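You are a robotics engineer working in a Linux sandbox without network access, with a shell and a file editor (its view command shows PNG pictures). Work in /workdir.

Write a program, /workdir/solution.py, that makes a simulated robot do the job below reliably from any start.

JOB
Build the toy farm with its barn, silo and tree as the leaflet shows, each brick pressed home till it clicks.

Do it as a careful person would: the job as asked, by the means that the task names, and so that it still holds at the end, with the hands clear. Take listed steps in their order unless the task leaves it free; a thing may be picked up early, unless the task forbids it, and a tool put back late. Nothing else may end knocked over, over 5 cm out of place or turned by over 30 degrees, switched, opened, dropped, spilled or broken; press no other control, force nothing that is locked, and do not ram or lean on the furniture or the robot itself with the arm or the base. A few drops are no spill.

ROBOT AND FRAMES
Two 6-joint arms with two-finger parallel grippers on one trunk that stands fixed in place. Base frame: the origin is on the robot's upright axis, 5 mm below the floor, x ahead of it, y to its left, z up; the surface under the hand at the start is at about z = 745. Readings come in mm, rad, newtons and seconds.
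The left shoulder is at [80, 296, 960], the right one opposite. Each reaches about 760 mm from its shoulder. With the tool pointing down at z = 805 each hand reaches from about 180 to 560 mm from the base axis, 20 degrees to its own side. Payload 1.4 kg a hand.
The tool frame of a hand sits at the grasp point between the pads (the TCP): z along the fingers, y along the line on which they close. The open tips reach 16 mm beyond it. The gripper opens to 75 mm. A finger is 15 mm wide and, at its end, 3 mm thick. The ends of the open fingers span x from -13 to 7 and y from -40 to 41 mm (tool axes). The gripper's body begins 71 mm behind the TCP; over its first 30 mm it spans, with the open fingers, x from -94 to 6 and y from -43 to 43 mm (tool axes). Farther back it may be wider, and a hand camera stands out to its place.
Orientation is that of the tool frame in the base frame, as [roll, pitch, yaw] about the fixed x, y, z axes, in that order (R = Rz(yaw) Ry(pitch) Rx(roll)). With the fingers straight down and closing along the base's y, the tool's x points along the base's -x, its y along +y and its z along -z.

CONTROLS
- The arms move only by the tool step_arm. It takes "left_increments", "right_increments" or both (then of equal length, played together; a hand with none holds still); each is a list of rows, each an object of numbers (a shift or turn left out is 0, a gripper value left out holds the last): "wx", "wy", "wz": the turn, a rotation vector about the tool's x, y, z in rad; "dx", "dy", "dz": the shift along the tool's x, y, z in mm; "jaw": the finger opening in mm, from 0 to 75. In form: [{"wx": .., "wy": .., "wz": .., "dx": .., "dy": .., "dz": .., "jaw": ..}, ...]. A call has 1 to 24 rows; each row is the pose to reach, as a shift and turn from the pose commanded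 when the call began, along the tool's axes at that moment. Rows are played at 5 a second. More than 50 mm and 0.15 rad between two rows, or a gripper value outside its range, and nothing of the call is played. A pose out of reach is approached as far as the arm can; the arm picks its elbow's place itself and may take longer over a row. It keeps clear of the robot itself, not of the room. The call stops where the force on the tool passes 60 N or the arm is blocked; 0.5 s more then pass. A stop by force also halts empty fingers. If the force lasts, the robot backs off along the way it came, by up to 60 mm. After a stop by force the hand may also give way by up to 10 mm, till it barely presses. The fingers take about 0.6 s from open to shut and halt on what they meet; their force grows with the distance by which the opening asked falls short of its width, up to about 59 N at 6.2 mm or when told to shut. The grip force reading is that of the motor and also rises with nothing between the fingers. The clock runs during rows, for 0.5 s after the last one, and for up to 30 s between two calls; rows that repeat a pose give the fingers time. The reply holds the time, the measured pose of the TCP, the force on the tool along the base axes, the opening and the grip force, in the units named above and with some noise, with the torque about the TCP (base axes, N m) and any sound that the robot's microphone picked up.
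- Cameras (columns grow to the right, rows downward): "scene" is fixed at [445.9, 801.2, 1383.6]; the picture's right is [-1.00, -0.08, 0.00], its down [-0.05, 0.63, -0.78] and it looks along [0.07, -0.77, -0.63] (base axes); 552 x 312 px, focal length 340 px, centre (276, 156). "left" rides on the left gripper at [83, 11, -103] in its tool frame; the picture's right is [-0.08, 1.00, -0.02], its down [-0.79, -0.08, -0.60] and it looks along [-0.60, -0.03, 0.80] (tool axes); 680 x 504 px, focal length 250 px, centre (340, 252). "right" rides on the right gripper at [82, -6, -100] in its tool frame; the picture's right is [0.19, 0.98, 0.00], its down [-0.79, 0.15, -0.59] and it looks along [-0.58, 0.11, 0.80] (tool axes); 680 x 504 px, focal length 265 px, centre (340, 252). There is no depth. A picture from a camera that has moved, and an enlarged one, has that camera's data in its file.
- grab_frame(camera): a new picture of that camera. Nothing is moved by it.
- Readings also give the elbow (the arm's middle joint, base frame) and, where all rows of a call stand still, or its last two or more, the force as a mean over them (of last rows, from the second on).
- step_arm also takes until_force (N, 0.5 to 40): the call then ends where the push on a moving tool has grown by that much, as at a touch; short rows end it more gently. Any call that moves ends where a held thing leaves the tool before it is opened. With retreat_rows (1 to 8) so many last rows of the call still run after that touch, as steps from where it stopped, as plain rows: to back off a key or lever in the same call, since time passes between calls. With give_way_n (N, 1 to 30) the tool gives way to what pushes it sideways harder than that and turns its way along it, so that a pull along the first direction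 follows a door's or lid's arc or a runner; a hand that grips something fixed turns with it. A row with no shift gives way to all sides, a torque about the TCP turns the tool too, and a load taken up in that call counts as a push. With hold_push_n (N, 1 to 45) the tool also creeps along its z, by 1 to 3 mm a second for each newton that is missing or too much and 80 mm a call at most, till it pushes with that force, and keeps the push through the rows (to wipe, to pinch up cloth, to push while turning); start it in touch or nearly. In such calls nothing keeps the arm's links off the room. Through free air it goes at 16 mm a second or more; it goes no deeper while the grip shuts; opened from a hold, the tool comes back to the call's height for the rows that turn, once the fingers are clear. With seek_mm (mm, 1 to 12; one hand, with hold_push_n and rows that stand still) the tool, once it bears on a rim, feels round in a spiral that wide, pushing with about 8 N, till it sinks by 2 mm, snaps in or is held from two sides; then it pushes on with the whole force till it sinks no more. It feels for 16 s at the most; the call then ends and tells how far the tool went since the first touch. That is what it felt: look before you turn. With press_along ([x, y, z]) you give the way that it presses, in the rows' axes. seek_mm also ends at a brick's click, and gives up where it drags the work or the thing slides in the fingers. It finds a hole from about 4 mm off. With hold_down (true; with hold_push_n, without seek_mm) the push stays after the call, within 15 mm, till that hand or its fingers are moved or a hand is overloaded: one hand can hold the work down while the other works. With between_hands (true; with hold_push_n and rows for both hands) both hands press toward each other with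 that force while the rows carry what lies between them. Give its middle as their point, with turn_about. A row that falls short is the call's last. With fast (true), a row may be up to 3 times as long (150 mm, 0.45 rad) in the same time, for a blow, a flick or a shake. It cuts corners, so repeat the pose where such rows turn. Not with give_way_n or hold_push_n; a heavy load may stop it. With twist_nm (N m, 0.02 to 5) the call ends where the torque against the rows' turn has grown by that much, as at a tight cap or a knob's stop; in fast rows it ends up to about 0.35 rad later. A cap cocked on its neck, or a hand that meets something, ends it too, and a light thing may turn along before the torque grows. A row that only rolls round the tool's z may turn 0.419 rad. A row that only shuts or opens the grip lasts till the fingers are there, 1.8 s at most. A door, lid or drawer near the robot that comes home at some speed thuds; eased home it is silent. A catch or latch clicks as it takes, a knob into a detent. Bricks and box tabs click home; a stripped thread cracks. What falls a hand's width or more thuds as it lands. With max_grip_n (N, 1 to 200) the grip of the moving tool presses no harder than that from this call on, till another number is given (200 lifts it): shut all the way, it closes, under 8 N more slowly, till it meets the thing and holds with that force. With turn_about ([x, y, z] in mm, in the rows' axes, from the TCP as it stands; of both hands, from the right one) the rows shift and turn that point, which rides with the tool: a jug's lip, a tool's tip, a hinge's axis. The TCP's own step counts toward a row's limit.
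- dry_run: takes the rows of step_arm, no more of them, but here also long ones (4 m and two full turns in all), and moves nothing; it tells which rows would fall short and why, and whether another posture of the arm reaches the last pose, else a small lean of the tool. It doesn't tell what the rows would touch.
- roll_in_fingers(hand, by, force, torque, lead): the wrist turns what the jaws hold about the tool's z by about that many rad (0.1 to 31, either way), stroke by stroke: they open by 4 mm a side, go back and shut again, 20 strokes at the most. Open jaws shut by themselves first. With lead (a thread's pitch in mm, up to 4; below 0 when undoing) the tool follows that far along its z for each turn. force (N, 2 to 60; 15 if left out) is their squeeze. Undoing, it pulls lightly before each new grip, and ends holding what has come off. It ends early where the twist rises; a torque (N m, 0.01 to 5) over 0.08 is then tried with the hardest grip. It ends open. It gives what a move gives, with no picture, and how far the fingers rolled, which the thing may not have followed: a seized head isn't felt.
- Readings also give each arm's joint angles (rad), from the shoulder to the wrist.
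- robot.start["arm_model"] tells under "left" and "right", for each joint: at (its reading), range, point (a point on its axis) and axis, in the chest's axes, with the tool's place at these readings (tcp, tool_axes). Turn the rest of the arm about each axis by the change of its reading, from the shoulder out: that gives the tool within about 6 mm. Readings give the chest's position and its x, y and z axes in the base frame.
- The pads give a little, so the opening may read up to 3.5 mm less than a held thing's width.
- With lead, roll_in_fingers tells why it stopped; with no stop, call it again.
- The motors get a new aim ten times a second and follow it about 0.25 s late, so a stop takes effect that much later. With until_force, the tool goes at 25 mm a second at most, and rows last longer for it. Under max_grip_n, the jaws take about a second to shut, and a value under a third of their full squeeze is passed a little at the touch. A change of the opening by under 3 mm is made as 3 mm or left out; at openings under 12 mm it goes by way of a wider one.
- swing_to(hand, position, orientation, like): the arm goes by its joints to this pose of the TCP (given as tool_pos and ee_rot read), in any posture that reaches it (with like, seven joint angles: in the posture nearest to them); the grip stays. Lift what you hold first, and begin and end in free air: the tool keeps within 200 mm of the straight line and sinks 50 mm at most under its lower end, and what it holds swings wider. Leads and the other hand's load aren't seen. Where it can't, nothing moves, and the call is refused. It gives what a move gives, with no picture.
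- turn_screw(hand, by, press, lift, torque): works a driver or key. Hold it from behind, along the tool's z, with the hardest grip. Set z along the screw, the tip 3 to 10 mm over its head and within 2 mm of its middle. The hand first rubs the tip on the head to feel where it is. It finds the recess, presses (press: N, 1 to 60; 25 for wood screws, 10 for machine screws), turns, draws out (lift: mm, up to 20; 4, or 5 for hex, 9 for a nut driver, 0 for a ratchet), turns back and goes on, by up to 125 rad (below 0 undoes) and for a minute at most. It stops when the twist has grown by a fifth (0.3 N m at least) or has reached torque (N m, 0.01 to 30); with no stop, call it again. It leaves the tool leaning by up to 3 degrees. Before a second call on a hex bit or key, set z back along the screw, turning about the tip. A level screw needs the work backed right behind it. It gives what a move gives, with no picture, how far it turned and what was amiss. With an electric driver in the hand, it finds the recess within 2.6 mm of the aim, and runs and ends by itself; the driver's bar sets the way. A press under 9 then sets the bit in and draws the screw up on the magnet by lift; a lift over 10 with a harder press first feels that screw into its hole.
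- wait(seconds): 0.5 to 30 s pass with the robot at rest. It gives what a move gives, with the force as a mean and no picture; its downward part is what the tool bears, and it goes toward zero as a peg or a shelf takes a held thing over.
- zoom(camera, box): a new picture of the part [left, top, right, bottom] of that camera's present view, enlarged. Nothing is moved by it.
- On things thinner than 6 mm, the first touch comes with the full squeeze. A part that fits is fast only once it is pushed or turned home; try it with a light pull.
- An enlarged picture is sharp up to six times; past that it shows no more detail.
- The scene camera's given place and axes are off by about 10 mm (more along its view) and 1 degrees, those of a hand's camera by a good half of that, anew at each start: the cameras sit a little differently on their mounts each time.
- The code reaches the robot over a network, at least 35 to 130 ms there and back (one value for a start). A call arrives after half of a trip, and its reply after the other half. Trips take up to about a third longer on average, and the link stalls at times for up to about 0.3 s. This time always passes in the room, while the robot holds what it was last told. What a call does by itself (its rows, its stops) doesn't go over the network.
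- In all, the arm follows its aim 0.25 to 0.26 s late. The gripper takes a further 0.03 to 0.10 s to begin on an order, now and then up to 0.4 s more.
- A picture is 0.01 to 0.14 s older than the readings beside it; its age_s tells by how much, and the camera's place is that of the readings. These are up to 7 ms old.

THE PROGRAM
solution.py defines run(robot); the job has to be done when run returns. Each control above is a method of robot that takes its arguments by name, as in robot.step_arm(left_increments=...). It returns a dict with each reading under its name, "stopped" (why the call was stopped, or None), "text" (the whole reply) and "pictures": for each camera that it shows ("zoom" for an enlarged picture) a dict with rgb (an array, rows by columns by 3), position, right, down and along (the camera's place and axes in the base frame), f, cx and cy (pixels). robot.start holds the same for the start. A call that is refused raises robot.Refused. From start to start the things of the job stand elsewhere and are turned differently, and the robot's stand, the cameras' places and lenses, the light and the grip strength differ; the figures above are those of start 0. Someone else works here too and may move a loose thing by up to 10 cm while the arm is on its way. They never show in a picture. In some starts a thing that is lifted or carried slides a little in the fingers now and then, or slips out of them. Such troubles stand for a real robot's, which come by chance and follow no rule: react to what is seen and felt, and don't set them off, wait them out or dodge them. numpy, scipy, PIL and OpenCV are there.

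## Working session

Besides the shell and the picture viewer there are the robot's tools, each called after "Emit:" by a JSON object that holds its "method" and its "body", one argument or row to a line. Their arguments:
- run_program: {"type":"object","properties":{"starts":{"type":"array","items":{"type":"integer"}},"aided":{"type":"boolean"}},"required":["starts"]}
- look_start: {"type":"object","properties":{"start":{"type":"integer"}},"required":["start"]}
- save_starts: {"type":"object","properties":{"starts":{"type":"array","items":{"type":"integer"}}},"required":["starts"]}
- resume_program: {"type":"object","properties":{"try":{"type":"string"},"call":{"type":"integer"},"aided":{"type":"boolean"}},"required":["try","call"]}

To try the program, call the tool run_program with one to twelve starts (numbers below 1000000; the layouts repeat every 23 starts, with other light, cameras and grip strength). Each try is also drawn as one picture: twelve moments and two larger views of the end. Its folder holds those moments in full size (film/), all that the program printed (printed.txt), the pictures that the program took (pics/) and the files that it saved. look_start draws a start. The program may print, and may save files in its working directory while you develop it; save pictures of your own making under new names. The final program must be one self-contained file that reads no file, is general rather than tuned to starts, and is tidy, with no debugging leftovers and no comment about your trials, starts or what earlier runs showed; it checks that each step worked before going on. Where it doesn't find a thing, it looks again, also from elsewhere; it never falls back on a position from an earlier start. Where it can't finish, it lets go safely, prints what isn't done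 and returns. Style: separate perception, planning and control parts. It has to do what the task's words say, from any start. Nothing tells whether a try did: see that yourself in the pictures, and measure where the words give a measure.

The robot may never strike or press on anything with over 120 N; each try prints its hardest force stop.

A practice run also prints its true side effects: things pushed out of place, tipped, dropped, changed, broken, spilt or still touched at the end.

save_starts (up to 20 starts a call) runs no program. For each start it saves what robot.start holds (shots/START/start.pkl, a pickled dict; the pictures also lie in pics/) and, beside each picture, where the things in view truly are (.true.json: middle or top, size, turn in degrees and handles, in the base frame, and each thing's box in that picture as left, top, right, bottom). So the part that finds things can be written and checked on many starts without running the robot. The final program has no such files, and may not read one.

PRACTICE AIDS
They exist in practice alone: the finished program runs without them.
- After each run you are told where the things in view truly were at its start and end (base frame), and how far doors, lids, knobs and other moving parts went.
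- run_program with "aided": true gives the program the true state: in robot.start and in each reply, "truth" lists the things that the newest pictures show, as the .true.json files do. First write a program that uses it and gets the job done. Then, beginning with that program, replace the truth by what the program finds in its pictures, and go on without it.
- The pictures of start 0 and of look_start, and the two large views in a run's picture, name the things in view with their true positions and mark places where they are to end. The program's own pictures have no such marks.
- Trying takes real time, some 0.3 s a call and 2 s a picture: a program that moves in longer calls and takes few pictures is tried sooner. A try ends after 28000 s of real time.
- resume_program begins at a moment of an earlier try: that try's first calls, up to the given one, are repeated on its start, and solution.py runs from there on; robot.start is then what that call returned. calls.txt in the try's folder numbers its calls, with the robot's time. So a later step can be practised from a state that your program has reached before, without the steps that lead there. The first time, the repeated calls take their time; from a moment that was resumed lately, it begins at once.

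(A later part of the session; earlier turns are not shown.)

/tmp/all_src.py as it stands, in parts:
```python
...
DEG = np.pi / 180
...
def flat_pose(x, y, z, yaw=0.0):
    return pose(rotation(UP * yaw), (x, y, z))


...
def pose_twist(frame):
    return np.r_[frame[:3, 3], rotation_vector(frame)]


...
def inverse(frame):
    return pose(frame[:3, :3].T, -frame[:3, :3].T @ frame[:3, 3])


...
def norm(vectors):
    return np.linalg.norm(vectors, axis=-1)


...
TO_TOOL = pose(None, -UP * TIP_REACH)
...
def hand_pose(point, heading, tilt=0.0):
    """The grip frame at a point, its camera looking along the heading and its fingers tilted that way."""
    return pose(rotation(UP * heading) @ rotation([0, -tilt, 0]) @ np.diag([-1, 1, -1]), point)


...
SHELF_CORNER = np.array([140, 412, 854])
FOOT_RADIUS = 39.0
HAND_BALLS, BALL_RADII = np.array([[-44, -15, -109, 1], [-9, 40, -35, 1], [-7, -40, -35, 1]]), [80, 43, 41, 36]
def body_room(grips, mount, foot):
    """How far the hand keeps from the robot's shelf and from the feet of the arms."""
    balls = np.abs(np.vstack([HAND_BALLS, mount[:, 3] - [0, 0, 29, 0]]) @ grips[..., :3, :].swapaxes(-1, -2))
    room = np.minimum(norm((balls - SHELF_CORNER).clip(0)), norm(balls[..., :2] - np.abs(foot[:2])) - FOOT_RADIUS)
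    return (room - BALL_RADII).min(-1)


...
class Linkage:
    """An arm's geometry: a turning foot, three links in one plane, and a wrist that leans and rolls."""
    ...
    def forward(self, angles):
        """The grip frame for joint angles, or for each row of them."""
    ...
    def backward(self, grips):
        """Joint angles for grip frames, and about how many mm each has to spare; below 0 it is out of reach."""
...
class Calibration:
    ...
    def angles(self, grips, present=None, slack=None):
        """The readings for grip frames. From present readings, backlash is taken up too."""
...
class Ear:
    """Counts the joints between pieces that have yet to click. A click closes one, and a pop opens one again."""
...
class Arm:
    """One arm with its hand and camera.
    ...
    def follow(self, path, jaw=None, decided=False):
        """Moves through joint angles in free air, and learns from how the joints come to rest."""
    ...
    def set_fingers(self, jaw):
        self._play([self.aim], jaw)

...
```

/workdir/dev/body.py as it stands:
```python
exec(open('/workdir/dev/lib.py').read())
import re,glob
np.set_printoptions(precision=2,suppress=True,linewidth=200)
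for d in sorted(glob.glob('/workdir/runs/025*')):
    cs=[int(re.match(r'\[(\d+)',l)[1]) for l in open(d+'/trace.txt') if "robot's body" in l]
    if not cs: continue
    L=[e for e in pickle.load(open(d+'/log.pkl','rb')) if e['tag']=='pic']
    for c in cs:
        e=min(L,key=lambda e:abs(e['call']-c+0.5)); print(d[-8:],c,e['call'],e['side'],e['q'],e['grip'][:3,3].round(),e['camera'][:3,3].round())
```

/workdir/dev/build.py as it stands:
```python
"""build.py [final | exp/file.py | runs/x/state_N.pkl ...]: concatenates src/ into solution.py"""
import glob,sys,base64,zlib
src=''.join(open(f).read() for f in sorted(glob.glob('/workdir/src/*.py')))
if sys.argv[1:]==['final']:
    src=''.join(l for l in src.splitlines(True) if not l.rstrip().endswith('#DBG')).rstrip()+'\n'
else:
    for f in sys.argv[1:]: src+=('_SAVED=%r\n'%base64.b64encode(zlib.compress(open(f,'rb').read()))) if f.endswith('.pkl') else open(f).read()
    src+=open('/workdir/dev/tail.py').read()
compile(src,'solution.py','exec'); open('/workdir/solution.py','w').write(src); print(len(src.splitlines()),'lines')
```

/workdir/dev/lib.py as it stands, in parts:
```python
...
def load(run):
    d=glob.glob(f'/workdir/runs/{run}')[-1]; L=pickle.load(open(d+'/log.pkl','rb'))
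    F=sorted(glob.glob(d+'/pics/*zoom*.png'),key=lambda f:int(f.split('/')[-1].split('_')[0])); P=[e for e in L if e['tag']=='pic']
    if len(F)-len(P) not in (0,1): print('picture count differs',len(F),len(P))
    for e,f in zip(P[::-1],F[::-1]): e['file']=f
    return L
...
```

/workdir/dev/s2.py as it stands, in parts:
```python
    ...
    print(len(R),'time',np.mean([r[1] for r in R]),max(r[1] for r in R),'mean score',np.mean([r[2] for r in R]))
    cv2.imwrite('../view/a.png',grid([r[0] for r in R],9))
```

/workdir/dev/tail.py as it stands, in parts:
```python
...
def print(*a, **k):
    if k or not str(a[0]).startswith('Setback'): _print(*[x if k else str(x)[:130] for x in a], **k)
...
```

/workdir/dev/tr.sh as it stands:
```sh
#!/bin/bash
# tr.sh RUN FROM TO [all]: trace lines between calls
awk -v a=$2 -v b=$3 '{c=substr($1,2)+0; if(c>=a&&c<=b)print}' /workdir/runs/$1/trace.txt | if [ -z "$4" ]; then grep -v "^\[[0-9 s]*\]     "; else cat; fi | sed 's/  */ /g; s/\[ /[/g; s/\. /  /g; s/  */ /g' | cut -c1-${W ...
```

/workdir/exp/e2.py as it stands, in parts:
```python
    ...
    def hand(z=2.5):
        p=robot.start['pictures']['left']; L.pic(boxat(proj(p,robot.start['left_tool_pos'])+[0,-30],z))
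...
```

```bash
cd /workdir && cat exp/body.py; cat dev/tail.py; cat dev/r3.py; cat dev/lib.py; cat dev/body8.py; ls runs | tail -12; ls runs/031_start121 | tail -30
```

```text
def run(robot):
    import re, pickle
    arm = Arm(robot, "left")
    rng = np.random.default_rng(0)
    arm.follow([arm.calibration.angles(hand_pose([400, 296, 830], 0))])
    out = []
    for i in range(260):
        bearing = rng.uniform(-1.5, 1.3)
        z = rng.choice([750, 750, 780, 820, 860])
        heading, tilt = bearing + rng.uniform(-1.9, 1.9), rng.uniform(-35, 40) * DEG
        grips = np.array([hand_pose(np.r_[(arm.linkage.foot + direction(bearing) * r)[:2], z], heading, tilt) for r in np.linspace(400, 120, 24)])
        q, spare = arm.linkage.backward(grips)
        q = q[spare > 0]
        if len(q) < 3: continue
        origin = arm.linkage.forward(arm.aim) @ TO_TOOL
        rows = [dict(zip(("dx", "dy", "dz", "wx", "wy", "wz"), pose_twist(inverse(origin) @ t @ TO_TOOL).tolist())) for t in arm.linkage.forward(q)]
        try: text = robot._r.dry_run(left_increments=rows)["text"]
        except Exception as e: text = 'ERR ' + str(e)
        out.append((q, text))
    pickle.dump(dict(out=out, mount=arm.mount), open("body.pkl", "wb"))


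# ---- development wrapper ----
import pickle as _pickle, traceback as _tb, time as _time
_LOG = []
_STATE = dict(call=0, clock=0.0)
_TRACE = open('trace.txt', 'w')
np.set_printoptions(suppress=True, linewidth=220, precision=1)
def DBG(tag, **data):
    if 'pic' in data:
        data['pic'] = {k: v for k, v in data['pic'].items() if k != 'rgb'}; data['truth'] = _STATE.pop('truth', None)
    _LOG.append(dict(tag=tag, call=_STATE['call'], clock=_STATE['clock'], **data))
def SHOW(*a):
    a = [round(float(x), 2) if isinstance(x, (float, np.floating)) else x for x in a]
    print(f"[{_STATE['call']} {_STATE['clock']:.0f}s]", *a, file=_TRACE, flush=True)
def TW(T):
    t = pose_twist(T) if np.ndim(T) == 2 else np.array(T)
    return np.r_[t[:3], t[3:] / DEG]
def _shared():
    d = {f'shape{k}': v for k, v in dict(SHAPES, base=BASE).items()}
    d.update({f'step{i}': v for i, v in enumerate(DESIGN)})
    d.update({f'grasp{k}{i}': g for k, v in SHAPES.items() for i, g in enumerate(GRASPS[v])})
    d.update({f'class{k}': v for k, v in globals().items() if isinstance(v, type) and v.__module__ == Arm.__module__})
    return d
class _Pick(_pickle.Pickler):
    def persistent_id(s, o): return 'robot' if isinstance(o, _Proxy) else s.ids.get(id(o))
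class _Unpick(_pickle.Unpickler):
    def persistent_load(s, k): return s.things[k]
def CHECK(builder, **more):
    with open(f"state_{_STATE['call']}.pkl", 'wb') as f:
        p = _Pick(f); p.ids = {id(v): k for k, v in _shared().items()}; p.dump(dict(builder=builder, call=_STATE['call'], **more))
def RESUME(robot):
    import io, base64, zlib
    u = _Unpick(io.BytesIO(zlib.decompress(base64.b64decode(_SAVED)))); u.things = dict(_shared(), robot=robot)
    d = u.load(); _STATE['call'] = d['call']
    return d
class _Proxy:
    def __init__(s, r): s._r = r; s.start = r.start; s.Refused = r.Refused
    def __getattr__(s, name):
        def call(**kw):
            r = getattr(s._r, name)(**kw)
            _STATE['call'] += 1; _STATE['clock'] = r.get('clock', _STATE['clock'])
            if r.get('truth'): _STATE['truth'] = r['truth']
            extra = [l for l in r['text'].split('\n') if not l.startswith(('left_', 'right_', 'clock', 'chest', 'left joints', 'right joints', 'stops so'))]
            if extra and not r.get('pictures'): SHOW('  TEXT', name, extra)
            return r
        return call
_print = print
def print(*a, **k):
    if k or not str(a[0]).startswith('Setback'): _print(*[x if k else str(x)[:130] for x in a], **k)
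_run = run
def run(robot):
    t = _time.time()
    try: _run(_Proxy(robot))
    except Exception:
        SHOW(_tb.format_exc()); _print('CRASH', _tb.format_exc()[-300:])
    finally:
        SHOW('real', _time.time() - t, 'cpu', _time.process_time())
        _pickle.dump(_LOG, open('log.pkl', 'wb'))
from lib import *
for run,c,kind in [('029_start121',1660,'green brick'),('029_start120',365,None),('029_start122',783,None),('029_start123',835,None)]:
    b=state(run,c); s=b.scene
    if kind: p=s.candidates(kind)[0]
    else:
        e=[e for e in load(run) if e['tag']=='fit' and e['stage']=='stray' and e['call']<=c][-1]
        p=Piece(e['kind'],e['place'],[0],stray=True); s.pieces.append(p)
    for a in b.arms: a.load=None
    t=time.time(); tk=takings(s,b.arms,p); print(run,p.kind,TW(inverse(s.base)@p.place),len(tk),f'{time.time()-t:.1f}s')
    for (a,g),cst in sorted(tk.items(),key=lambda kv:kv[1]+kv[0][1].cost)[:4]: print('   ',a.side,round(cst,1),round(g.cost,1),round(g.tilt/DEG),g.room,g.grip[:3,3],body_room(p.place@g.grip,a.mount,a.linkage.foot))
    t=time.time(); d=plan_drag(s,b.arms,p); print('   drag',d and (d[0].side,d[1][:3,2],d[1][:3,0],d[2][:3,3]-d[1][:3,3],body_room(d[1],d[0].mount,d[0].linkage.foot)),f'{time.time()-t:.1f}s')
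import glob,pickle,json,time,sys,os
_src=''.join(open(f).read() for f in sorted(glob.glob('/workdir/src/*.py')))
open('/tmp/all_src.py','w').write(_src)
def DBG(*a,**k): pass
def SHOW(*a,**k): pass
exec(compile(_src,'/tmp/all_src.py','exec'))
np.set_printoptions(suppress=True,linewidth=200,precision=2)
def camT(p): return pose(Rotation.from_matrix(np.stack([p['right'],p['down'],p['along']],1)).as_matrix(),p['position'])
def draw(im,view,edges,place,col=(0,255,0),s=1):
    e,px,n=view.trace(edges,place)
    for q in px: cv2.circle(im,tuple(np.round(((q+.5)*s-.5)*16).astype(int)),14 if s>1 else 9,col,-1,cv2.LINE_AA,4)
def grid(ims,cols):
    ims=list(ims)
    while len(ims)%cols: ims.append(ims[0]*0)
    return np.vstack([np.hstack(ims[i:i+cols]) for i in range(0,len(ims),cols)])
def truth(s):
    th={}
    for c in ('scene','left','right'):
        for t in json.load(open(f'/workdir/shots/{s if s<40 else s%23}/pics/000_{c}.true.json'))['things']: th[(t['name'],tuple(t['centre']))]=t
    return list(th.values())
def load(run):
    d=glob.glob(f'/workdir/runs/{run}')[-1]; L=pickle.load(open(d+'/log.pkl','rb'))
    F=sorted(glob.glob(d+'/pics/*zoom*.png'),key=lambda f:int(f.split('/')[-1].split('_')[0])); P=[e for e in L if e['tag']=='pic']
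    if len(F)-len(P) not in (0,1): print('picture count differs',len(F),len(P))
    for e,f in zip(P[::-1],F[::-1]): e['file']=f
    return L
def mkview(e,camera=None,grip=None):
    p=dict(e['pic'],rgb=cv2.imread(e['file'])[...,::-1]); v=View(p,e['camera']); v.cover_hand(e['grip'],e['opening']); v.bgr=cv2.imread(e['file'])
    if camera is not None: v.camera=camera
    return v
def TW(T):
    t = pose_twist(T) if np.ndim(T) == 2 else np.array(T)
    return np.r_[t[:3], t[3:] / DEG]
def state(run,call=None):
    d=glob.glob(f'/workdir/runs/{run}')[-1]
    fs={int(f.split('_')[-1][:-4]):f for f in glob.glob(d+'/state_*.pkl')}
    c=min(fs) if call is None else max(k for k in fs if k<=call)
    th={f'shape{k}': v for k, v in dict(SHAPES, base=BASE).items()}
    th.update({f'step{i}': v for i, v in enumerate(DESIGN)})
    th.update({f'grasp{k}{i}': g for k, v in SHAPES.items() for i, g in enumerate(GRASPS[v])})
    th.update({f'class{k}': v for k, v in globals().items() if isinstance(v, type)}); th['robot']=None
    class U(pickle.Unpickler):
        def persistent_load(s,k): return th[k]
    return U(open(fs[c],'rb')).load()['builder']
from body6 import *
last=np.roll(F,-1)&~B
def dist(p,par):
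    front,side,top,foot,pole=par
    q=np.stack([p[:,0]-front,abs(p[:,1])-side,p[:,2]-top],1)
    box=norm(q.clip(0))+q.max(1).clip(None,0)
    return np.stack([box,norm(p[:,:2]-K.foot[:2])-foot,norm(p[:,:2])-pole],1)
def model(x,G=G):
    par=np.r_[140,x[:4]]; S=np.r_[D['mount'][:3,3]+x[4:7],x[7:]].reshape(-1,4)
    return np.stack([dist((G@np.r_[s[:3],1])[:,:3],par)-s[3] for s in S],1)
def res(x):
    d=model(x).min((1,2)); return np.r_[(d[~B]).clip(None,0),d[F].clip(0),(x-x0)/30]
for extra in ([],[-10,0,-30,40],[-10,40,-30,20,-10,-40,-30,20]):
  x0=np.array([390,830,50,30, 0,0,0,30, -44,0,-110,70]+extra,float)
  r=least_squares(res,x0,loss='soft_l1',f_scale=3); d=model(r.x); m=d.min((1,2))
  print(r.cost,r.x.round()); print(' free',np.percentile(m[last],[0,2,10,50,90]).round(),'blocked',np.percentile(m[F],[10,50,90,95,98,100]).round())
  print(np.bincount(d[F].reshape(F.sum(),-1).argmin(1)))
k=F&(m>15); print(np.c_[Q[k],G[k,:3,3],m[k]].round(1))
028_start116
028_start117
028_start118
028_start119
029_start120
029_start121
029_start122
029_start123
031_start120
031_start121
031_start122
031_start123
state_364.pkl
state_376.pkl
state_395.pkl
state_445.pkl
state_449.pkl
state_476.pkl
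state_490.pkl
state_522.pkl
state_546.pkl
state_563.pkl
state_576.pkl
state_592.pkl
state_616.pkl
state_629.pkl
state_651.pkl
state_688.pkl
state_702.pkl
state_723.pkl
state_75.pkl
state_762.pkl
state_787.pkl
state_798.pkl
state_819.pkl
state_845.pkl
state_889.pkl
state_916.pkl
state_941.pkl
state_951.pkl
state_973.pkl
trace.txt
```

```bash
cd /workdir && W=260 dev/tr.sh 031_start121 1000 1075 all | head -60; cat dev/body6.py; python - <<'E'
import pickle,glob
f=glob.glob('/workdir/runs/*/body.pkl'); print(f)
D=pickle.load(open(f[-1],'rb'))
for q,t in D['out'][:6]: print(len(q),t[:700]); print()
E
```

```text
[1001 1351s] in hand 0.87 0.77 [-0 -0 0.1 -0 -0 -0 ]
[1001 1351s] pressed so far 30 [-0.38, -0.49, 3.62, -0.32, -0.12, 0.08] [0.7 0.8 28.4]
[1001 1351s] missed
[1003 1354s] settle [-1.8 -1.5 -0 0 0.2 -0.1] [2.3 12.6 6.1 3.2 4.4 7.4] [0.9 -3.7 1.9 1.2 0.6 1.9]
[1004 1354s] settle [-0.8 -1.1 0.6 0.1 0 -0.3] [2.7 12.7 6.1 3.2 4.3 7.4] [1.8 -3.6 1.9 1.2 0.8 1.7]
[1005 1354s] in hand 0.86 0.77 [0 0 -0 -0 -0 -0.]
[1005 1354s] aligned [1.22, -1.83, 4.62, -0.46, -0.37, 0.04]
[1006 1356s] line up [0.0, 1.51, 0.0, -0.84, 2.4, -0.02] [8.8 59.2 44.5 63.8 11.2 80 ] [2.7 12.8 6.1 3.2 4.3 7.4] [1.8 -3.9 1.9 1.2 0.8 1.7]
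[1007 1356s] line up [0.0, 0.97, 0.0, 0.81, 0.78, -0.01] [7.3 60 46.1 55.9 21.8 80.1] [2.7 12.8 6.1 3.2 4.5 7.4] [1.8 -3.9 1.9 2.4 1.2 1.7]
[1008 1357s] line up [0.0, 1.29, 0.0, -0.37, 0.33, -0.01] [7.7 59.9 44.7 61.7 23.8 80.1] [2.7 12.8 6.1 3.2 4.8 7.4] [1.8 -3.9 1.9 1.7 1.7 1.7]
[1009 1358s] line up [0.0, 1.19, 0.0, 0.56, 0.36, -0.01] [7.8 59.7 45.4 57.6 23.5 80.1] [2.7 12.8 6.1 3.2 4.8 7.4] [1.8 -3.9 1.9 2.4 1.7 1.7]
[1010 1359s] line up [0.0, 1.25, 0.0, 0.17, -0.35, -0.02] [8.7 60.4 44.3 60.1 26.7 80.2] [2.7 12.8 6.1 3.2 4.6 7.4] [1.8 -3.9 1.9 2.3 1.4 1.7]
[1011 1359s] in hand 0.83 0.77 [-0 -0 -0 0 -0 -0.]
[1011 1359s] aligned [0.53, 0.98, 5.06, 0.36, -0.15, 0.11]
[1012 1360s] line up [0.0, 2.13, 0.0, -0.14, -0.05, -0.05] [7.6 56.6 44.8 61.4 25 80.1] [2.7 12.9 6.1 3.2 4.6 7.4] [1.8 -4.1 1.9 2.3 1.4 1.7]
[1014 1362s] in hand 0.86 0.76 [0 -0 -0.1 -0 -0 0 ]
[1014 1362s] touch green beam [0.35, -0.08, 2.83, 0.05, 0.07, 0.17] [-0.7 0 6.3]
[1016 1364s] TEXT step_arm ['heard: click']
[1017 1364s] in hand 0.83 0.76 [-0 0 -0 0 -0 -0.]
[1017 1364s] press 18 [0.28, -0.06, -0.38, 0.13, 0.02, -0.02] [-1.8 1.5 16.9]
[1018 1366s] released [-0.7 1.5 -1.1 0.4 0.1 -0.1] 39.7
[1021 1374s] DRAG green brick left [194.5 369.7 753.2] [80 0 0.] [-0.8 -0 -0.6]
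[1022 1377s] TEXT step_arm ["left hand out of reach, approached as far as the arm can: row 14 (row 14: the arm would meet the robot's body; short by 1.0 mm and 0.087 rad)"]
[1023 1378s] SETBACK the left arm did not get there: out of reach
[1027 1385s] DRAG green brick left [194.1 369.5 753.3] [80 0 0.] [-0.8 -0 -0.6]
[1028 1389s] TEXT step_arm ["left hand out of reach, approached as far as the arm can: row 14 (row 14: the arm would meet the robot's body; short by 2.0 mm and 0.157 rad)"]
[1029 1390s] SETBACK the left arm did not get there: out of reach
[1033 1396s] DRAG green brick left [194.6 369.8 753.1] [80 0 0.] [-0.8 -0 -0.6]
[1034 1400s] TEXT step_arm ["left hand out of reach, approached as far as the arm can: row 14 (row 14: the arm would meet the robot's body; short by 2.0 mm and 0.14 rad)"]
[1035 1400s] SETBACK the left arm did not get there: out of reach
[1039 1407s] DRAG green brick left [194.3 369.7 753.2] [80 0 0.] [-0.8 -0 -0.6]
[1040 1411s] TEXT step_arm ["left hand out of reach, approached as far as the arm can: row 14 (row 14: the arm would meet the robot's body; short by 2.0 mm and 0.122 rad)"]
[1041 1411s] SETBACK the left arm did not get there: out of reach
[1045 1418s] DRAG green brick left [194.2 369.8 753 ] [80 0 0.] [-0.7 -0 -0.7]
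[1046 1422s] TEXT step_arm ["left hand out of reach, approached as far as the arm can: row 14 (row 14: the arm would meet the robot's body; short by 2.0 mm and 0.14 rad)"]
[1047 1423s] SETBACK the left arm did not get there: out of reach
[1051 1429s] DRAG green brick left [194.5 369.8 753.1] [80 0 0.] [-0.8 -0 -0.6]
[1052 1433s] TEXT step_arm ["left hand out of reach, approached as far as the arm can: row 14 (row 14: the arm would meet the robot's body; short by 2.0 mm and 0.122 rad)"]
[1053 1434s] SETBACK the left arm did not get there: out of reach
[1057 1440s] DRAG green brick left [194.5 369.9 753.1] [80 0 0.] [-0.8 -0 -0.6]
[1058 1444s] TEXT step_arm ["left hand out of reach, approached as far as the arm can: row 14 (row 14: the arm would meet the robot's body; short by 1.0 mm and 0.087 rad)"]
[1059 1444s] SETBACK the left arm did not get there: out of reach
[1063 1451s] DRAG green brick left [194.2 369.8 753.2] [80 0 0.] [-0.8 -0 -0.6]
[1064 1455s] TEXT step_arm ["left hand out of reach, approached as far as the arm can: row 14 (row 14: the arm would meet the robot's body; short by 2.0 mm and 0.105 rad)"]
[1065 1456s] SETBACK the left arm did not get there: out of reach
[1069 1463s] DRAG green brick left [194.2 369.2 753.3] [80 0 0.] [-0.8 -0 -0.6]
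[1070 1466s] TEXT step_arm ["left hand out of reach, approached as far as the arm can: row 14 (row 14: the arm would meet the robot's body; short by 2.0 mm and 0.14 rad)"]
[1071 1467s] SETBACK the left arm did not get there: out of reach
[1075 1474s] DRAG green brick left [194.6 369.8 753 ] [80 0 0.] [-0.7 -0 -0.7]
from lib import *
D=pickle.load(open('/workdir/runs/026_start0/body.pkl','rb')); st=pickle.load(open('/workdir/shots/0/start.pkl','rb')); K=Linkage(st,'left')
Q=[];B=[];F=[]
for q,t in D['out']:
    if t.startswith('ERR'): continue
    bad=np.zeros(len(q),bool); m=re.search(r'fall short: row ([\d, ]+)\(',t)
    if m:
        if "body" not in t: continue
        bad[np.array(m[1].replace(',',' ').split(),int)-1]=True
    first=np.zeros(len(q),bool); first[bad.argmax()]=bad.any()
    Q.append(q);B.append(bad);F.append(first)
Q=np.vstack(Q);B=np.concatenate(B);F=np.concatenate(F); G=K.forward(Q)
H=hand_points(75,D['mount']); P=np.einsum('nij,pj->npi',G[:,:3,:3],H)+G[:,None,:3,3]
if __name__=='__main__':
    print(K.foot,K.shoulder,K.links,K.hand[:3,3],K.limits.T, len(Q),B.sum(),F.sum())
    fp=P[~B].reshape(-1,3); r=norm(fp[:,:2]-K.foot[:2])
    ys=np.arange(-100,700,50)
    print('z   minr  | min x by y',ys)
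    for z in range(740,1100,20):
        s=(fp[:,2]>=z)&(fp[:,2]<z+20)
        if s.any(): print(z,int(r[s].min()),'|',' '.join(f"{fp[k,0].min():4.0f}" if k.any() else '   .' for y in ys for k in [s&(fp[:,1]>=y)&(fp[:,1]<y+50)]))
    print('max elbow free',Q[~B,2].max())
    ch=(Q-UPRIGHT)*K.senses; pitch=np.cumsum(ch[:,1:4],1); J=K.shoulder+np.cumsum(np.exp(-1j*pitch)*K.links,1)
    for k in (1,2):
        print('joint',k,'min r by z'); print([(z,int(J[s,k].real.min()),int(J[s&False|(F&(abs(J[:,k].imag+K.foot[2]-z)<10)),k].real.min(initial=999))) for z in range(880,1160,20) for s in [~B&(abs(J[:,k].imag+K.foot[2]-z)<10)] if s.any()])
['/workdir/runs/026_start0/body.pkl']
24 left hand would fall short: row 21, 22, 23, 24 (row 21: the arm would meet the robot's body; short by 13.0 mm and 0.0 rad; no clear posture reaches the last pose from here)

24 left hand would fall short: row 16, 17, 18, 19, 20, 21, 22, 23, 24 (row 16: the arm would meet the robot's body; short by 12.0 mm and 0.0 rad; no clear posture reaches the last pose from here)

24 left hand would fall short: row 20, 21, 22, 23, 24 (row 20: the arm would meet the robot's body; short by 6.0 mm and 0.0 rad; no clear posture reaches the last pose from here)

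24 left hand would fall short: row 1, 2, 3, 4, 5, 6, 7, 8, 9, 10, 11, 12, 13, 14, 15, 16, 17, 18, 19, 20, 21, 22, 23, 24 (row 1: the arm would meet the robot's body; short by 135.0 mm and 0.157 rad; no clear posture reaches the last pose from here)

24 left hand would fall short: row 21, 22, 23, 24 (row 21: the arm would meet the robot's body; short by 5.0 mm and 0.0 rad; no clear posture reaches the last pose from here; it does with the tool turned by [-0.244, 0.105, 0.017] rad about the base axes)

19 left hand would fall short: row 15, 16, 17, 18, 19 (row 15: the arm would meet the robot's body; short by 4.0 mm and 0.0 rad; no clear posture reaches the last pose from here)
```

Emit:
{"method": "look_start", "body": {
  "start": 6
}}

```text
clock: 0.0
left_tool_pos: [279.3, 279.5, 980.0]
left_ee_rot: [-3.131, 0.011, 3.136]
left_ft_force: [-0.4, -0.4, -0.2]
left_ft_torque: [-0.05, 0.02, -0.01]
left_opening: 74.9
left_gripper_force: 0.0
left_joint angles: [0.072, -0.042, 0.0, 1.864, 1.307, 1.562, 0.068]
left_elbow: [68.9, 299.1, 1224.2]
right_tool_pos: [302.7, -392.7, 955.8]
right_ee_rot: [-3.131, -0.007, 3.136]
right_ft_force: [0.8, -0.7, 0.3]
right_ft_torque: [-0.02, -0.01, 0.03]
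right_opening: 74.9
right_gripper_force: 0.0
right_joint angles: [-0.305, 0.12, 0.0, 1.796, 1.23, 1.583, -0.302]
right_elbow: [109.1, -316.2, 1221.9]
chest position: [0.1, 0.0, 960.2]
chest axes: [[1.0, -0.0003, 0.0], [0.0003, 1.0, 0.0], [0.0, 0.0, 1.0]]
pictures: runs/032_start6/pics/000_scene.png, runs/032_start6/pics/000_right.png, runs/032_start6/pics/000_left.png
```

View /workdir/runs/032_start6/pics/000_scene.png

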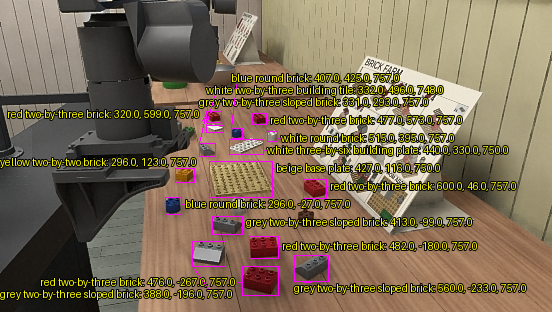

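```bash
cd /workdir && cat > exp/body2.py <<'E'
def run(robot):
    import re, pickle
    arm = Arm(robot, "left", Ear())
    rng = np.random.default_rng(1)
    out = []
    for jaw in (0, 50):
      arm.follow([arm.calibration.angles(hand_pose([400, 330, 830], 0))], jaw)
      arm.set_fingers(jaw)
      for i in range(260):
        y = rng.uniform(100, 480)
        z = rng.choice([755, 755, 770, 800, 830])
        heading, tilt = rng.uniform(-3.1, 3.1), rng.uniform(-50, 50) * DEG
        roll = rng.uniform(-2.3, 2.3) * (i % 2)
        grips = np.array([hand_pose([x, y, z], heading, tilt) @ flat_pose(0, 0, 0, roll) for x in np.linspace(340, 120, 24)])
        q, spare = arm.linkage.backward(grips)
        ok = np.cumprod(spare > 0) > 0
        q = q[ok]
        if len(q) < 10: continue
        origin = arm.linkage.forward(arm.aim) @ TO_TOOL
        rows = [dict(zip(("dx", "dy", "dz", "wx", "wy", "wz"), pose_twist(inverse(origin) @ t @ TO_TOOL).tolist())) for t in arm.linkage.forward(q)]
        try: text = robot._r.dry_run(left_increments=rows)["text"]
        except Exception as e: text = 'ERR ' + str(e)
        out.append((q, text, jaw))
    pickle.dump(dict(out=out, mount=arm.mount), open("body.pkl", "wb"))
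E
sed -i 's/range(260)/range(600)/' exp/body2.py; python dev/build.py exp/body2.py
```

```text
2789 lines
```

Emit:
{"method": "run_program", "body": {
  "starts": [0]
}}

```text
start 0: the program ran to its end; ended at 113 s after 780 calls; force stops 0; side effects: none; picture: runs/033_start0/film.png
truly, at the start (base frame, mm): beige base plate middle [435.0, -43.0, 750.0], turned -92.0 degrees; red two-by-three brick middle [489.0, -287.0, 757.0], turned -50.0 degrees; red two-by-three brick middle [353.0, -398.0, 757.0], turned -148.0 degrees; yellow two-by-two brick middle [393.0, -178.0, 757.0], turned 121.0 degrees; red two-by-three brick middle [484.0, -177.0, 757.0], turned 43.0 degrees; red two-by-three brick middle [614.0, -202.0, 757.0], turned 136.0 degrees; white three-by-six building plate middle [528.0, 210.0, 750.0], turned 0.0 degrees; red two-by-three brick middle [621.0, -114.0, 757.0], turned -136.0 degrees; grey two-by-three sloped brick middle [501.0, 304.0, 757.0], turned 111.0 degrees; grey two-by-three sloped brick middle [326.0, -87.0, 757.0], turned 111.0 degrees; grey two-by-three sloped brick middle [402.0, -236.0, 757.0], turned 100.0 degrees; grey two-by-three sloped brick middle [454.0, 408.0, 757.0], turned 43.0 degrees; white two-by-three building tile middle [699.0, 388.0, 748.0], turned 171.0 degrees; blue round brick middle [470.0, 139.0, 757.0], turned 130.0 degrees; white round brick middle [625.0, -352.0, 757.0], turned -2.0 degrees; blue round brick middle [532.0, -470.0, 757.0], turned -38.0 degrees
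truly, at the end (base frame, mm): beige base plate middle [435.0, -43.0, 750.0], turned -92.0 degrees; red two-by-three brick middle [489.0, -287.0, 757.0], turned -50.0 degrees; red two-by-three brick middle [353.0, -398.0, 757.0], turned -148.0 degrees; yellow two-by-two brick middle [393.0, -178.0, 757.0], turned 121.0 degrees; red two-by-three brick middle [484.0, -177.0, 757.0], turned 43.0 degrees; red two-by-three brick middle [614.0, -202.0, 757.0], turned 136.0 degrees; white three-by-six building plate middle [528.0, 210.0, 750.0], turned 0.0 degrees; red two-by-three brick middle [621.0, -114.0, 757.0], turned -136.0 degrees; grey two-by-three sloped brick middle [501.0, 304.0, 757.0], turned 111.0 degrees; grey two-by-three sloped brick middle [326.0, -87.0, 757.0], turned 111.0 degrees; grey two-by-three sloped brick middle [402.0, -236.0, 757.0], turned 100.0 degrees; grey two-by-three sloped brick middle [454.0, 408.0, 757.0], turned 43.0 degrees; white two-by-three building tile middle [699.0, 388.0, 748.0], turned 171.0 degrees; blue round brick middle [470.0, 139.0, 757.0], turned 130.0 degrees; white round brick middle [625.0, -352.0, 757.0], turned -2.0 degrees; blue round brick middle [532.0, -470.0, 757.0], turned -38.0 degrees
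```

```bash
cd /workdir/dev && cat > body9.py <<'E'
from lib import *
st=pickle.load(open('/workdir/shots/0/start.pkl','rb')); K=Linkage(st,'left')
Q=[];B=[];F=[];JW=[];SH=[]
for f in ('026','033'):
  D=pickle.load(open(f'/workdir/runs/{f}_start0/body.pkl','rb'))
  for q,t,*j in D['out']:
    if t.startswith('ERR'): continue
    bad=np.zeros(len(q),bool); m=re.search(r'fall short: row ([\d, ]+)\(',t)
    if m:
        if "body" not in t: continue
        bad[np.array(m[1].replace(',',' ').split(),int)-1]=True
    if bad[0]: continue
    n=bad.argmax()+1 if bad.any() else len(q)
    q=q[:n].copy()
    if bad.any():
        s=float(re.search(r'short by ([\d.]+)',t)[1]); g=K.forward(q[-2:]); L=norm(g[0,:3,3]-g[1,:3,3])
        q[-1]+= (q[-2]-q[-1])*min(s/L,1)
    Q.append(q);F.append(bad[:n]);JW+=[j[0] if j else 75]*n
Q=np.vstack(Q);F=np.concatenate(F); G=K.forward(Q); JW=np.array(JW)
if __name__=='__main__':
  r=body_room(G,D['mount'],K.foot)
  for j in (0,50,75):
    print(j,(F&(JW==j)).sum(),'room at stop',np.percentile(r[F&(JW==j)],[0,5,25,50,75,95,100]).round(),'free',np.percentile(r[~F&(JW==j)],[0,1,5]).round())
  balls=np.abs(np.vstack([HAND_BALLS, D['mount'][:, 3] - [0, 0, 29, 0]]) @ G[..., :3, :].swapaxes(-1, -2))
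  room=np.stack([norm((balls - SHELF_CORNER).clip(0)), norm(balls[..., :2] - np.abs(K.foot[:2])) - FOOT_RADIUS],-1)-np.array(BALL_RADII)[:,None]
  w=room.reshape(len(G),-1).argmin(1)
  for k in range(8):
    for j in (0,50,75):
      s=F&(w==k)&(JW==j)
      if s.any(): print(divmod(k,2),j,s.sum(),np.percentile(r[s],[0,10,50,90,100]).round())
  s=F&(r>12); print(np.c_[Q[s],G[s,:3,3],r[s],JW[s]].round(1))
E
python body9.py
```

```text
0 349 room at stop [-42. -36. -24. -13.  -3.   8.  17.] free [-41. -28. -13.]
50 372 room at stop [-34. -18. -11.  -4.   2.  12.  27.] free [-34. -13.  -2.]
75 221 room at stop [-13.  -6.  -1.   3.   6.  12.  33.] free [-13.  -1.   7.]
(0, 0) 0 100 [-33. -26. -14.   3.  17.]
(0, 0) 50 87 [-34. -20.  -4.  14.  27.]
(0, 0) 75 36 [-13.  -4.   4.  12.  33.]
(1, 0) 0 106 [-42. -36. -15.  -0.   9.]
(1, 0) 50 111 [-21. -15.  -5.   8.  18.]
(1, 0) 75 75 [-12.  -4.   3.  10.  21.]
(2, 0) 0 84 [-41. -35. -21.  -4.   5.]
(2, 0) 50 106 [-21. -14.  -6.   2.  17.]
(2, 0) 75 59 [-7. -5.  2.  8. 13.]
(3, 0) 0 44 [-9. -3.  3. 10. 16.]
(3, 0) 50 48 [-6. -3.  4.  8.  9.]
(3, 0) 75 38 [-2. -1.  3.  8. 14.]
(3, 1) 0 15 [-19. -16.  -6.   9.  11.]
(3, 1) 50 20 [-19. -16.  -6.   8.  10.]
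(3, 1) 75 13 [-7. -3.  3. 10. 11.]
[[ -0.8   0.2   2.5   0.4   1.8   1.5 223.5 460.9 750.   14.8  75. ]
 [ -0.6   0.2   2.6   0.3   1.4   1.4 263.4 352.9 750.   33.2  75. ]
 [ -0.8   0.3   2.4   0.8   1.1   0.9 246.5 335.6 820.   19.4  75. ]
 [ -1.3   0.3   2.5   0.4   1.6  -0.  110.6 471.4 750.   14.   75. ]
 [  0.9   0.5   2.1   0.6   1.2  -1.8 244.9  34.2 750.   20.   75. ]
 [  1.1   0.4   2.1   0.7   1.9  -1.5 292.9  90.  820.   13.9  75. ]
 [ -0.3   0.1   2.7   0.3   1.5  -1.  232.7 365.9 750.   12.3  75. ]
 [ -0.7   0.2   2.6   0.3   1.6   1.3 242.7 415.6 750.   20.9  75. ]
 [  0.6  -0.    2.7   0.2   1.4  -0.6 234.8 160.9 780.1  12.8  75. ]
 [ -0.1  -0.1   2.7   0.4   1.4  -1.1 226.4 326.6 780.   12.9  75. ]
 [ -0.6   0.2   2.5   0.5   1.6  -1.4 208.8 471.9 780.   13.3  75. ]
 [ -0.3   0.3   2.5   0.6   1.1  -1.1 225.2 305.6 755.   15.6   0. ]
 [  1.    0.6   2.5  -0.    2.3  -1.7 335.4 166.7 755.   14.8   0. ]
 [ -0.6   0.3   2.5   0.4   0.7  -1.3 273.  312.6 770.   12.8   0. ]
 [ -0.9   0.5   2.3   0.3   0.9  -0.2 315.3 451.3 770.   13.9   0. ]
 [ -0.5   0.1   2.7   0.4   1.5   1.9 262.9 358.9 770.   17.3   0. ]
 [  0.8   0.7   1.9   1.1   1.5  -1.7 225.2 156.1 755.   13.9  50. ]
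 [ -0.7   0.2   2.5   0.6   1.6   1.3 231.2 378.7 770.   12.9  50. ]
 [ -1.4   0.3   2.6   0.4   0.7   1.4 258.9 457.7 829.9  14.1  50. ]
 [  0.1   0.1   2.7   0.5   1.4   2.  234.8 221.4 770.   16.4  50. ]
 [ -0.5   0.1   2.7   0.3   1.3   1.7 271.5 324.9 770.   17.7  50. ]
 [ -1.2   0.2   2.5   0.5   1.2   1.4 239.8 444.5 800.   18.3  50. ]
 [ -0.9   0.5   2.2   1.    1.7   0.1 147.1 437.2 800.   17.   50. ]
 [ -0.2   0.1   2.9  -0.    1.1   1.8 253.9 206.  770.   14.4  50. ]
 [ -0.6  -0.2   2.7   0.5   1.6   1.4 238.8 367.7 800.   12.6  50. ]
 [  0.6   0.4   2.1   0.9   1.    0.1 177.4 103.1 830.   12.7  50. ]
 [ -1.    0.2   2.5   0.6   1.3   1.2 244.3 408.5 800.   17.4  50. ]
 [ -0.3   0.1   2.8   0.2   1.3   1.7 252.3 263.8 755.   18.1  50. ]
 [ -0.7   0.1   2.7   0.2   1.5   1.5 258.9 409.  755.   17.5  50. ]
 [ -0.5   0.2   2.7   0.2   1.3   1.5 251.3 300.9 755.   18.5  50. ]
 [ -0.4   0.    2.8   0.2   1.7   1.6 256.9 368.8 755.   21.8  50. ]
 [ -0.7   0.2   2.6   0.3   1.4   1.7 273.  377.9 755.   18.9  50. ]
 [ -0.9   0.3   2.5   0.4   1.3   1.2 249.3 379.4 755.   16.5  50. ]
 [ -0.7   0.4   2.4   0.6   1.3   1.6 259.9 353.2 755.   26.8  50. ]
 [ -0.8   0.2   2.6   0.4   1.7   1.6 225.2 445.9 755.   13.4  50. ]]
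```

```bash
cd /workdir/dev && cat > body10.py <<'E'
from body9 import *
r0=body_room(G,D['mount'],K.foot)
keep=F|(r0<35); G=G[keep];F=F[keep];JW=JW[keep];Q=Q[keep]
def dist(p,par):
    front,side,top,foot=par
    q=np.stack([p[:,0]-front,abs(p[:,1])-side,p[:,2]-top],1)
    box=norm(q.clip(0))+q.max(1).clip(None,0)
    return np.stack([box,norm(p[:,:2]-K.foot[:2])-foot],1)
def model(x,nf):
    par=x[:4]; S=x[4:].reshape(-1,4); out=[]
    for i,s in enumerate(S):
        for sg in ((1,-1) if i<nf else (0,)):
            p=np.tile(np.r_[s[:3],1],(len(G),1))
            if sg: p[:,1]=sg*(p[:,1]+JW/2)
            out.append(dist(np.einsum('nij,nj->ni',G,p)[:,:3],par)-s[3])
    return np.stack(out,1)
cam=list(D['mount'][:3,3]-[0,0,29]); print(cam)
for nf,balls in ((1,[-8,3,-35,42, -44,-15,-109,80]+cam+[36]),(1,[-8,3,-35,42, -44,-15,-109,80]+cam+[36,0,0,-180,60]),(1,[-8,3,-35,42, -64,-15,-109,60,0,0,-110,60]+cam+[36,0,0,-180,60]),(2,[-3,3,-15,22,-20,10,-50,30, -64,-15,-109,60,0,0,-110,60]+cam+[36,0,0,-180,60])):
  x0=np.array([140,412,854,39]+balls,float)
  def res(x):
    d=model(x,nf).min((1,2)); return np.r_[d[~F].clip(None,0),d[F],(x-x0)/20]
  r=least_squares(res,x0,loss='soft_l1',f_scale=3); d=model(r.x,nf); m=d.min((1,2))
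  print(r.cost); print(r.x.reshape(-1,4).round()); print(' stop',np.percentile(m[F],[0,2,10,50,90,95,98,100]).round())
  print(np.bincount(d[F].reshape(F.sum(),-1).argmin(1)))
print(K.hand[:3,3],K.links)
E
python body10.py
```

```text
[np.float64(82.52848054266849), np.float64(11.718780451276956), np.float64(-149.44617332285327)]
11546.368683635004
[[ 149.  420.  853.   37.]
 [ -11.    0.  -47.   40.]
 [ -56.    0. -104.   64.]
 [  84.    8. -142.   31.]]
 stop [-15.  -9.  -5.   2.  13.  16.  18.  25.]
[251   0 290   0 199   0 159  43]
11444.057505530374
[[ 152.  423.  856.   41.]
 [ -11.    0.  -44.   35.]
 [ -56.   -0. -104.   60.]
 [  85.    8. -142.   27.]
 [  47.   11. -144.   36.]]
 stop [-15.  -9.  -5.   1.  12.  15.  17.  25.]
[238   0 282   0 198   0 136  42  43   3]
10516.657250693643
[[ 148.  419.  852.   36.]
 [ -12.    0.  -46.   41.]
 [ -67.   -0. -102.   61.]
 [ -29.    1.  -99.   61.]
 [  85.    8. -141.   31.]
 [  52.    4. -187.   18.]]
 stop [-14.  -8.  -5.   1.  11.  15.  17.  24.]
[240   0 268   0 138   0 108   0 144  43   0   1]
7926.9416263634575
[[ 152.  422.  856.   42.]
 [  -6.   -0.  -22.   24.]
 [ -16.    0.  -71.   41.]
 [ -68.   -1. -103.   55.]
 [ -28.    1.  -94.   54.]
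 [  84.    8. -142.   26.]
 [ -24.   20. -179.   39.]]
 stop [-15.  -9.  -4.   1.   8.  11.  14.  24.]
[116   0 144   0 123   0 142   0 130   0 101   0 137  48   1]
[ -43.99    0.01 -182.29] [ -0.04+264.02j 245.03 +60.03j  -0.01 -74.03j]
```

```bash
cd /workdir/dev && cat >> body10.py <<'E'
import matplotlib; matplotlib.use('Agg'); import matplotlib.pyplot as plt
S=r.x[4:].reshape(-1,4); P=[];R=[]
for i,s in enumerate(S):
    for sg in ((1,-1) if i<nf else (0,)):
        p=np.tile(np.r_[s[:3],1],(len(G),1))
        if sg: p[:,1]=sg*(p[:,1]+JW/2)
        P.append(np.einsum('nij,nj->ni',G,p)[:,:3]); R.append(s[3])
P=np.stack(P,1); w=d.min(2).argmin(1); p=P[np.arange(len(G)),w][F]; rr=np.array(R)[w][F]
f,a=plt.subplots(1,2,figsize=(15,7))
a[0].scatter(p[:,1],p[:,2],c=m[F],cmap='coolwarm',vmin=-15,vmax=15); a[0].set_xlabel('y'); c=a[1].scatter(p[:,0],p[:,2],c=m[F],cmap='coolwarm',vmin=-15,vmax=15); plt.colorbar(c); plt.savefig('../view/a.png',dpi=70)
E
sed -i 's/^for nf,balls in (.*(2,/for nf,balls in ((2,/; s/60\])):/60]),):/' body10.py; python body10.py
```

```text
[np.float64(82.52848054266849), np.float64(11.718780451276956), np.float64(-149.44617332285327)]
7926.9416263634575
[[ 152.  422.  856.   42.]
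 [  -6.   -0.  -22.   24.]
 [ -16.    0.  -71.   41.]
 [ -68.   -1. -103.   55.]
 [ -28.    1.  -94.   54.]
 [  84.    8. -142.   26.]
 [ -24.   20. -179.   39.]]
 stop [-15.  -9.  -4.   1.   8.  11.  14.  24.]
[116   0 144   0 123   0 142   0 130   0 101   0 137  48   1]
[ -43.99    0.01 -182.29] [ -0.04+264.02j 245.03 +60.03j  -0.01 -74.03j]Traceback (most recent call last):
  File "/workdir/dev/body10.py", line 26, in <module>
    import matplotlib; matplotlib.use('Agg'); import matplotlib.pyplot as plt
    ^^^^^^^^^^^^^^^^^
ModuleNotFoundError: No module named 'matplotlib'
```

View /workdir/view/a.png

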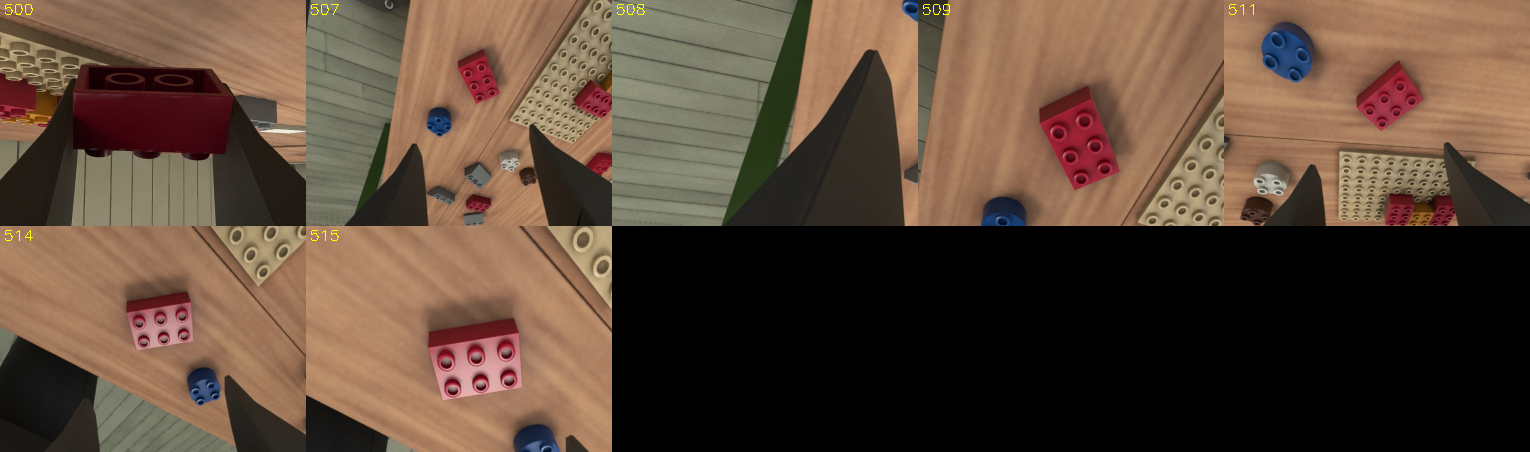

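```bash
cd /workdir/dev && python - <<'E'
s=open('body10.py').read()
s=s.replace("import matplotlib; matplotlib.use('Agg'); import matplotlib.pyplot as plt\n","")
s=s[:s.index('f,a=plt')]
s+='''
mm=m[F]
for z in range(1000,740,-25): print(z,' '.join(f"{np.median(mm[k]):4.0f}" if k.any() else '   .' for y in range(0,560,30) for k in [(abs(p[:,2]-z)<12.5)&(abs(p[:,1]-y)<15)]))
print('   ',' '.join(f'{y:4d}' for y in range(0,560,30)))
'''
open('body10.py','w').write(s)
E
python body10.py
```

```text
[np.float64(82.52848054266849), np.float64(11.718780451276956), np.float64(-149.44617332285327)]
7926.9416263634575
[[ 152.  422.  856.   42.]
 [  -6.   -0.  -22.   24.]
 [ -16.    0.  -71.   41.]
 [ -68.   -1. -103.   55.]
 [ -28.    1.  -94.   54.]
 [  84.    8. -142.   26.]
 [ -24.   20. -179.   39.]]
 stop [-15.  -9.  -4.   1.   8.  11.  14.  24.]
[116   0 144   0 123   0 142   0 130   0 101   0 137  48   1]
[ -43.99    0.01 -182.29] [ -0.04+264.02j 245.03 +60.03j  -0.01 -74.03j]
1000    .    .    .    .    .    .    .    .    .    .    .    .   10    .    .    .    .    .    .
975    .    .    .    .    .    .    .    .    .    .    .   10    6    .    .    .    .    .    .
950    .    .    .    .    .    .    .    .   14   14   15   14   14   11    .    .    .    .    .
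925    .    .    .    .    .    .    .   11    7    1    4    8    2    .    .    .    .    .    .
900    .   13   -1    3    0   -1    2    5    4   -1   -9   -1   -3   14    2   -2    .    .    .
875   -2    2    1    2    1    1    1    1    1    2    2    1    2    3   -0    1    .    .    .
850    6    6    2    2    1    3    1    0    3    3    1    3    2    1    3    2    3    .    .
825    1    2   -0    0    0   -1    2   -0    2    1    3    2    3    1    1    1    4    .    .
800   -1   -7    .   -1   -1   -1    3    1   -0    3    3    1    3   -1    0    3    .    .    .
775    .   -6    .   -4   -3   -2   -4   -1   -6   -1   -3   -6   -5   -2   -6   -1    .    .    .
750    .    .    .    .    .    .    .    .    .    .    .    .    .    .  -10    .    .    .    .
       0   30   60   90  120  150  180  210  240  270  300  330  360  390  420  450  480  510  540
```

```bash
cd /workdir/dev && cat > body11.py <<'E'
from body9 import *
r0=body_room(G,D['mount'],K.foot)
keep=F|(r0<35); G=G[keep];F=F[keep];JW=JW[keep];Q=Q[keep]
def box(q): return norm(q.clip(0))+q.max(1).clip(None,0)
def dist(p,par):
    front,side,top,bottom,f2,s2,t2,_=par
    return np.stack([box(np.stack([p[:,0]-front,abs(p[:,1])-side,np.maximum(p[:,2]-top,bottom-p[:,2])],1)),
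                     box(np.stack([p[:,0]-f2,abs(p[:,1]-K.foot[1])-s2,p[:,2]-t2],1))],1)
def model(x,nf):
    par=x[:8]; S=x[8:].reshape(-1,4); out=[]
    for i,s in enumerate(S):
        for sg in ((1,-1) if i<nf else (0,)):
            p=np.tile(np.r_[s[:3],1],(len(G),1))
            if sg: p[:,1]=sg*(p[:,1]+JW/2)
            out.append(dist(np.einsum('nij,nj->ni',G,p)[:,:3],par)-s[3])
    return np.stack(out,1)
cam=list(D['mount'][:3,3]-[0,0,29]); print(cam)
for nf,balls in ((2,[-3,3,-15,22,-20,10,-50,30, -64,-15,-109,60,0,0,-110,60]+cam+[36]),(2,[-3,3,-15,22,-20,10,-50,30, -64,-15,-109,60,0,0,-110,60]+cam+[36,-44,0,-182,40])):
  x0=np.array([150,420,854,800,140,50,960,0]+balls,float)
  def res(x):
    d=model(x,nf).min((1,2)); return np.r_[d[~F].clip(None,0),d[F],(x-x0)/20]
  r=least_squares(res,x0,loss='soft_l1',f_scale=3); d=model(r.x,nf); m=d.min((1,2))
  print(r.cost); print(r.x.reshape(-1,4).round()); print(' stop',np.percentile(m[F],[0,2,10,50,90,95,98,100]).round())
  print(np.bincount(d[F].reshape(F.sum(),-1).argmin(1)))
E
python body11.py
```

```text
[np.float64(82.52848054266849), np.float64(11.718780451276956), np.float64(-149.44617332285327)]
6423.257824787303
[[ 153.  422.  852.  797.]
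 [  94.   31.  973.   -0.]
 [  -0.    0.  -12.   21.]
 [ -15.    0.  -64.   40.]
 [ -68.   -1. -100.   55.]
 [ -28.    1.  -94.   54.]
 [  85.    8. -138.   27.]]
 stop [-16.  -6.  -3.   1.   7.  11.  16.  25.]
[ 94   0  93   0 152   0 191   0 130   0  95   0 142  45]
6244.331919175469
[[ 154.  422.  852.  797.]
 [  94.   33.  970.    0.]
 [  -0.    0.  -12.   20.]
 [ -15.    0.  -65.   40.]
 [ -68.   -1.  -99.   54.]
 [ -28.    1.  -92.   53.]
 [  85.    8. -138.   26.]
 [ -42.    1. -190.   42.]]
 stop [-16.  -6.  -3.   1.   7.  11.  16.  24.]
[ 94   0  93   0 153   0 191   0 125   0  94   0 141  45   6]
```

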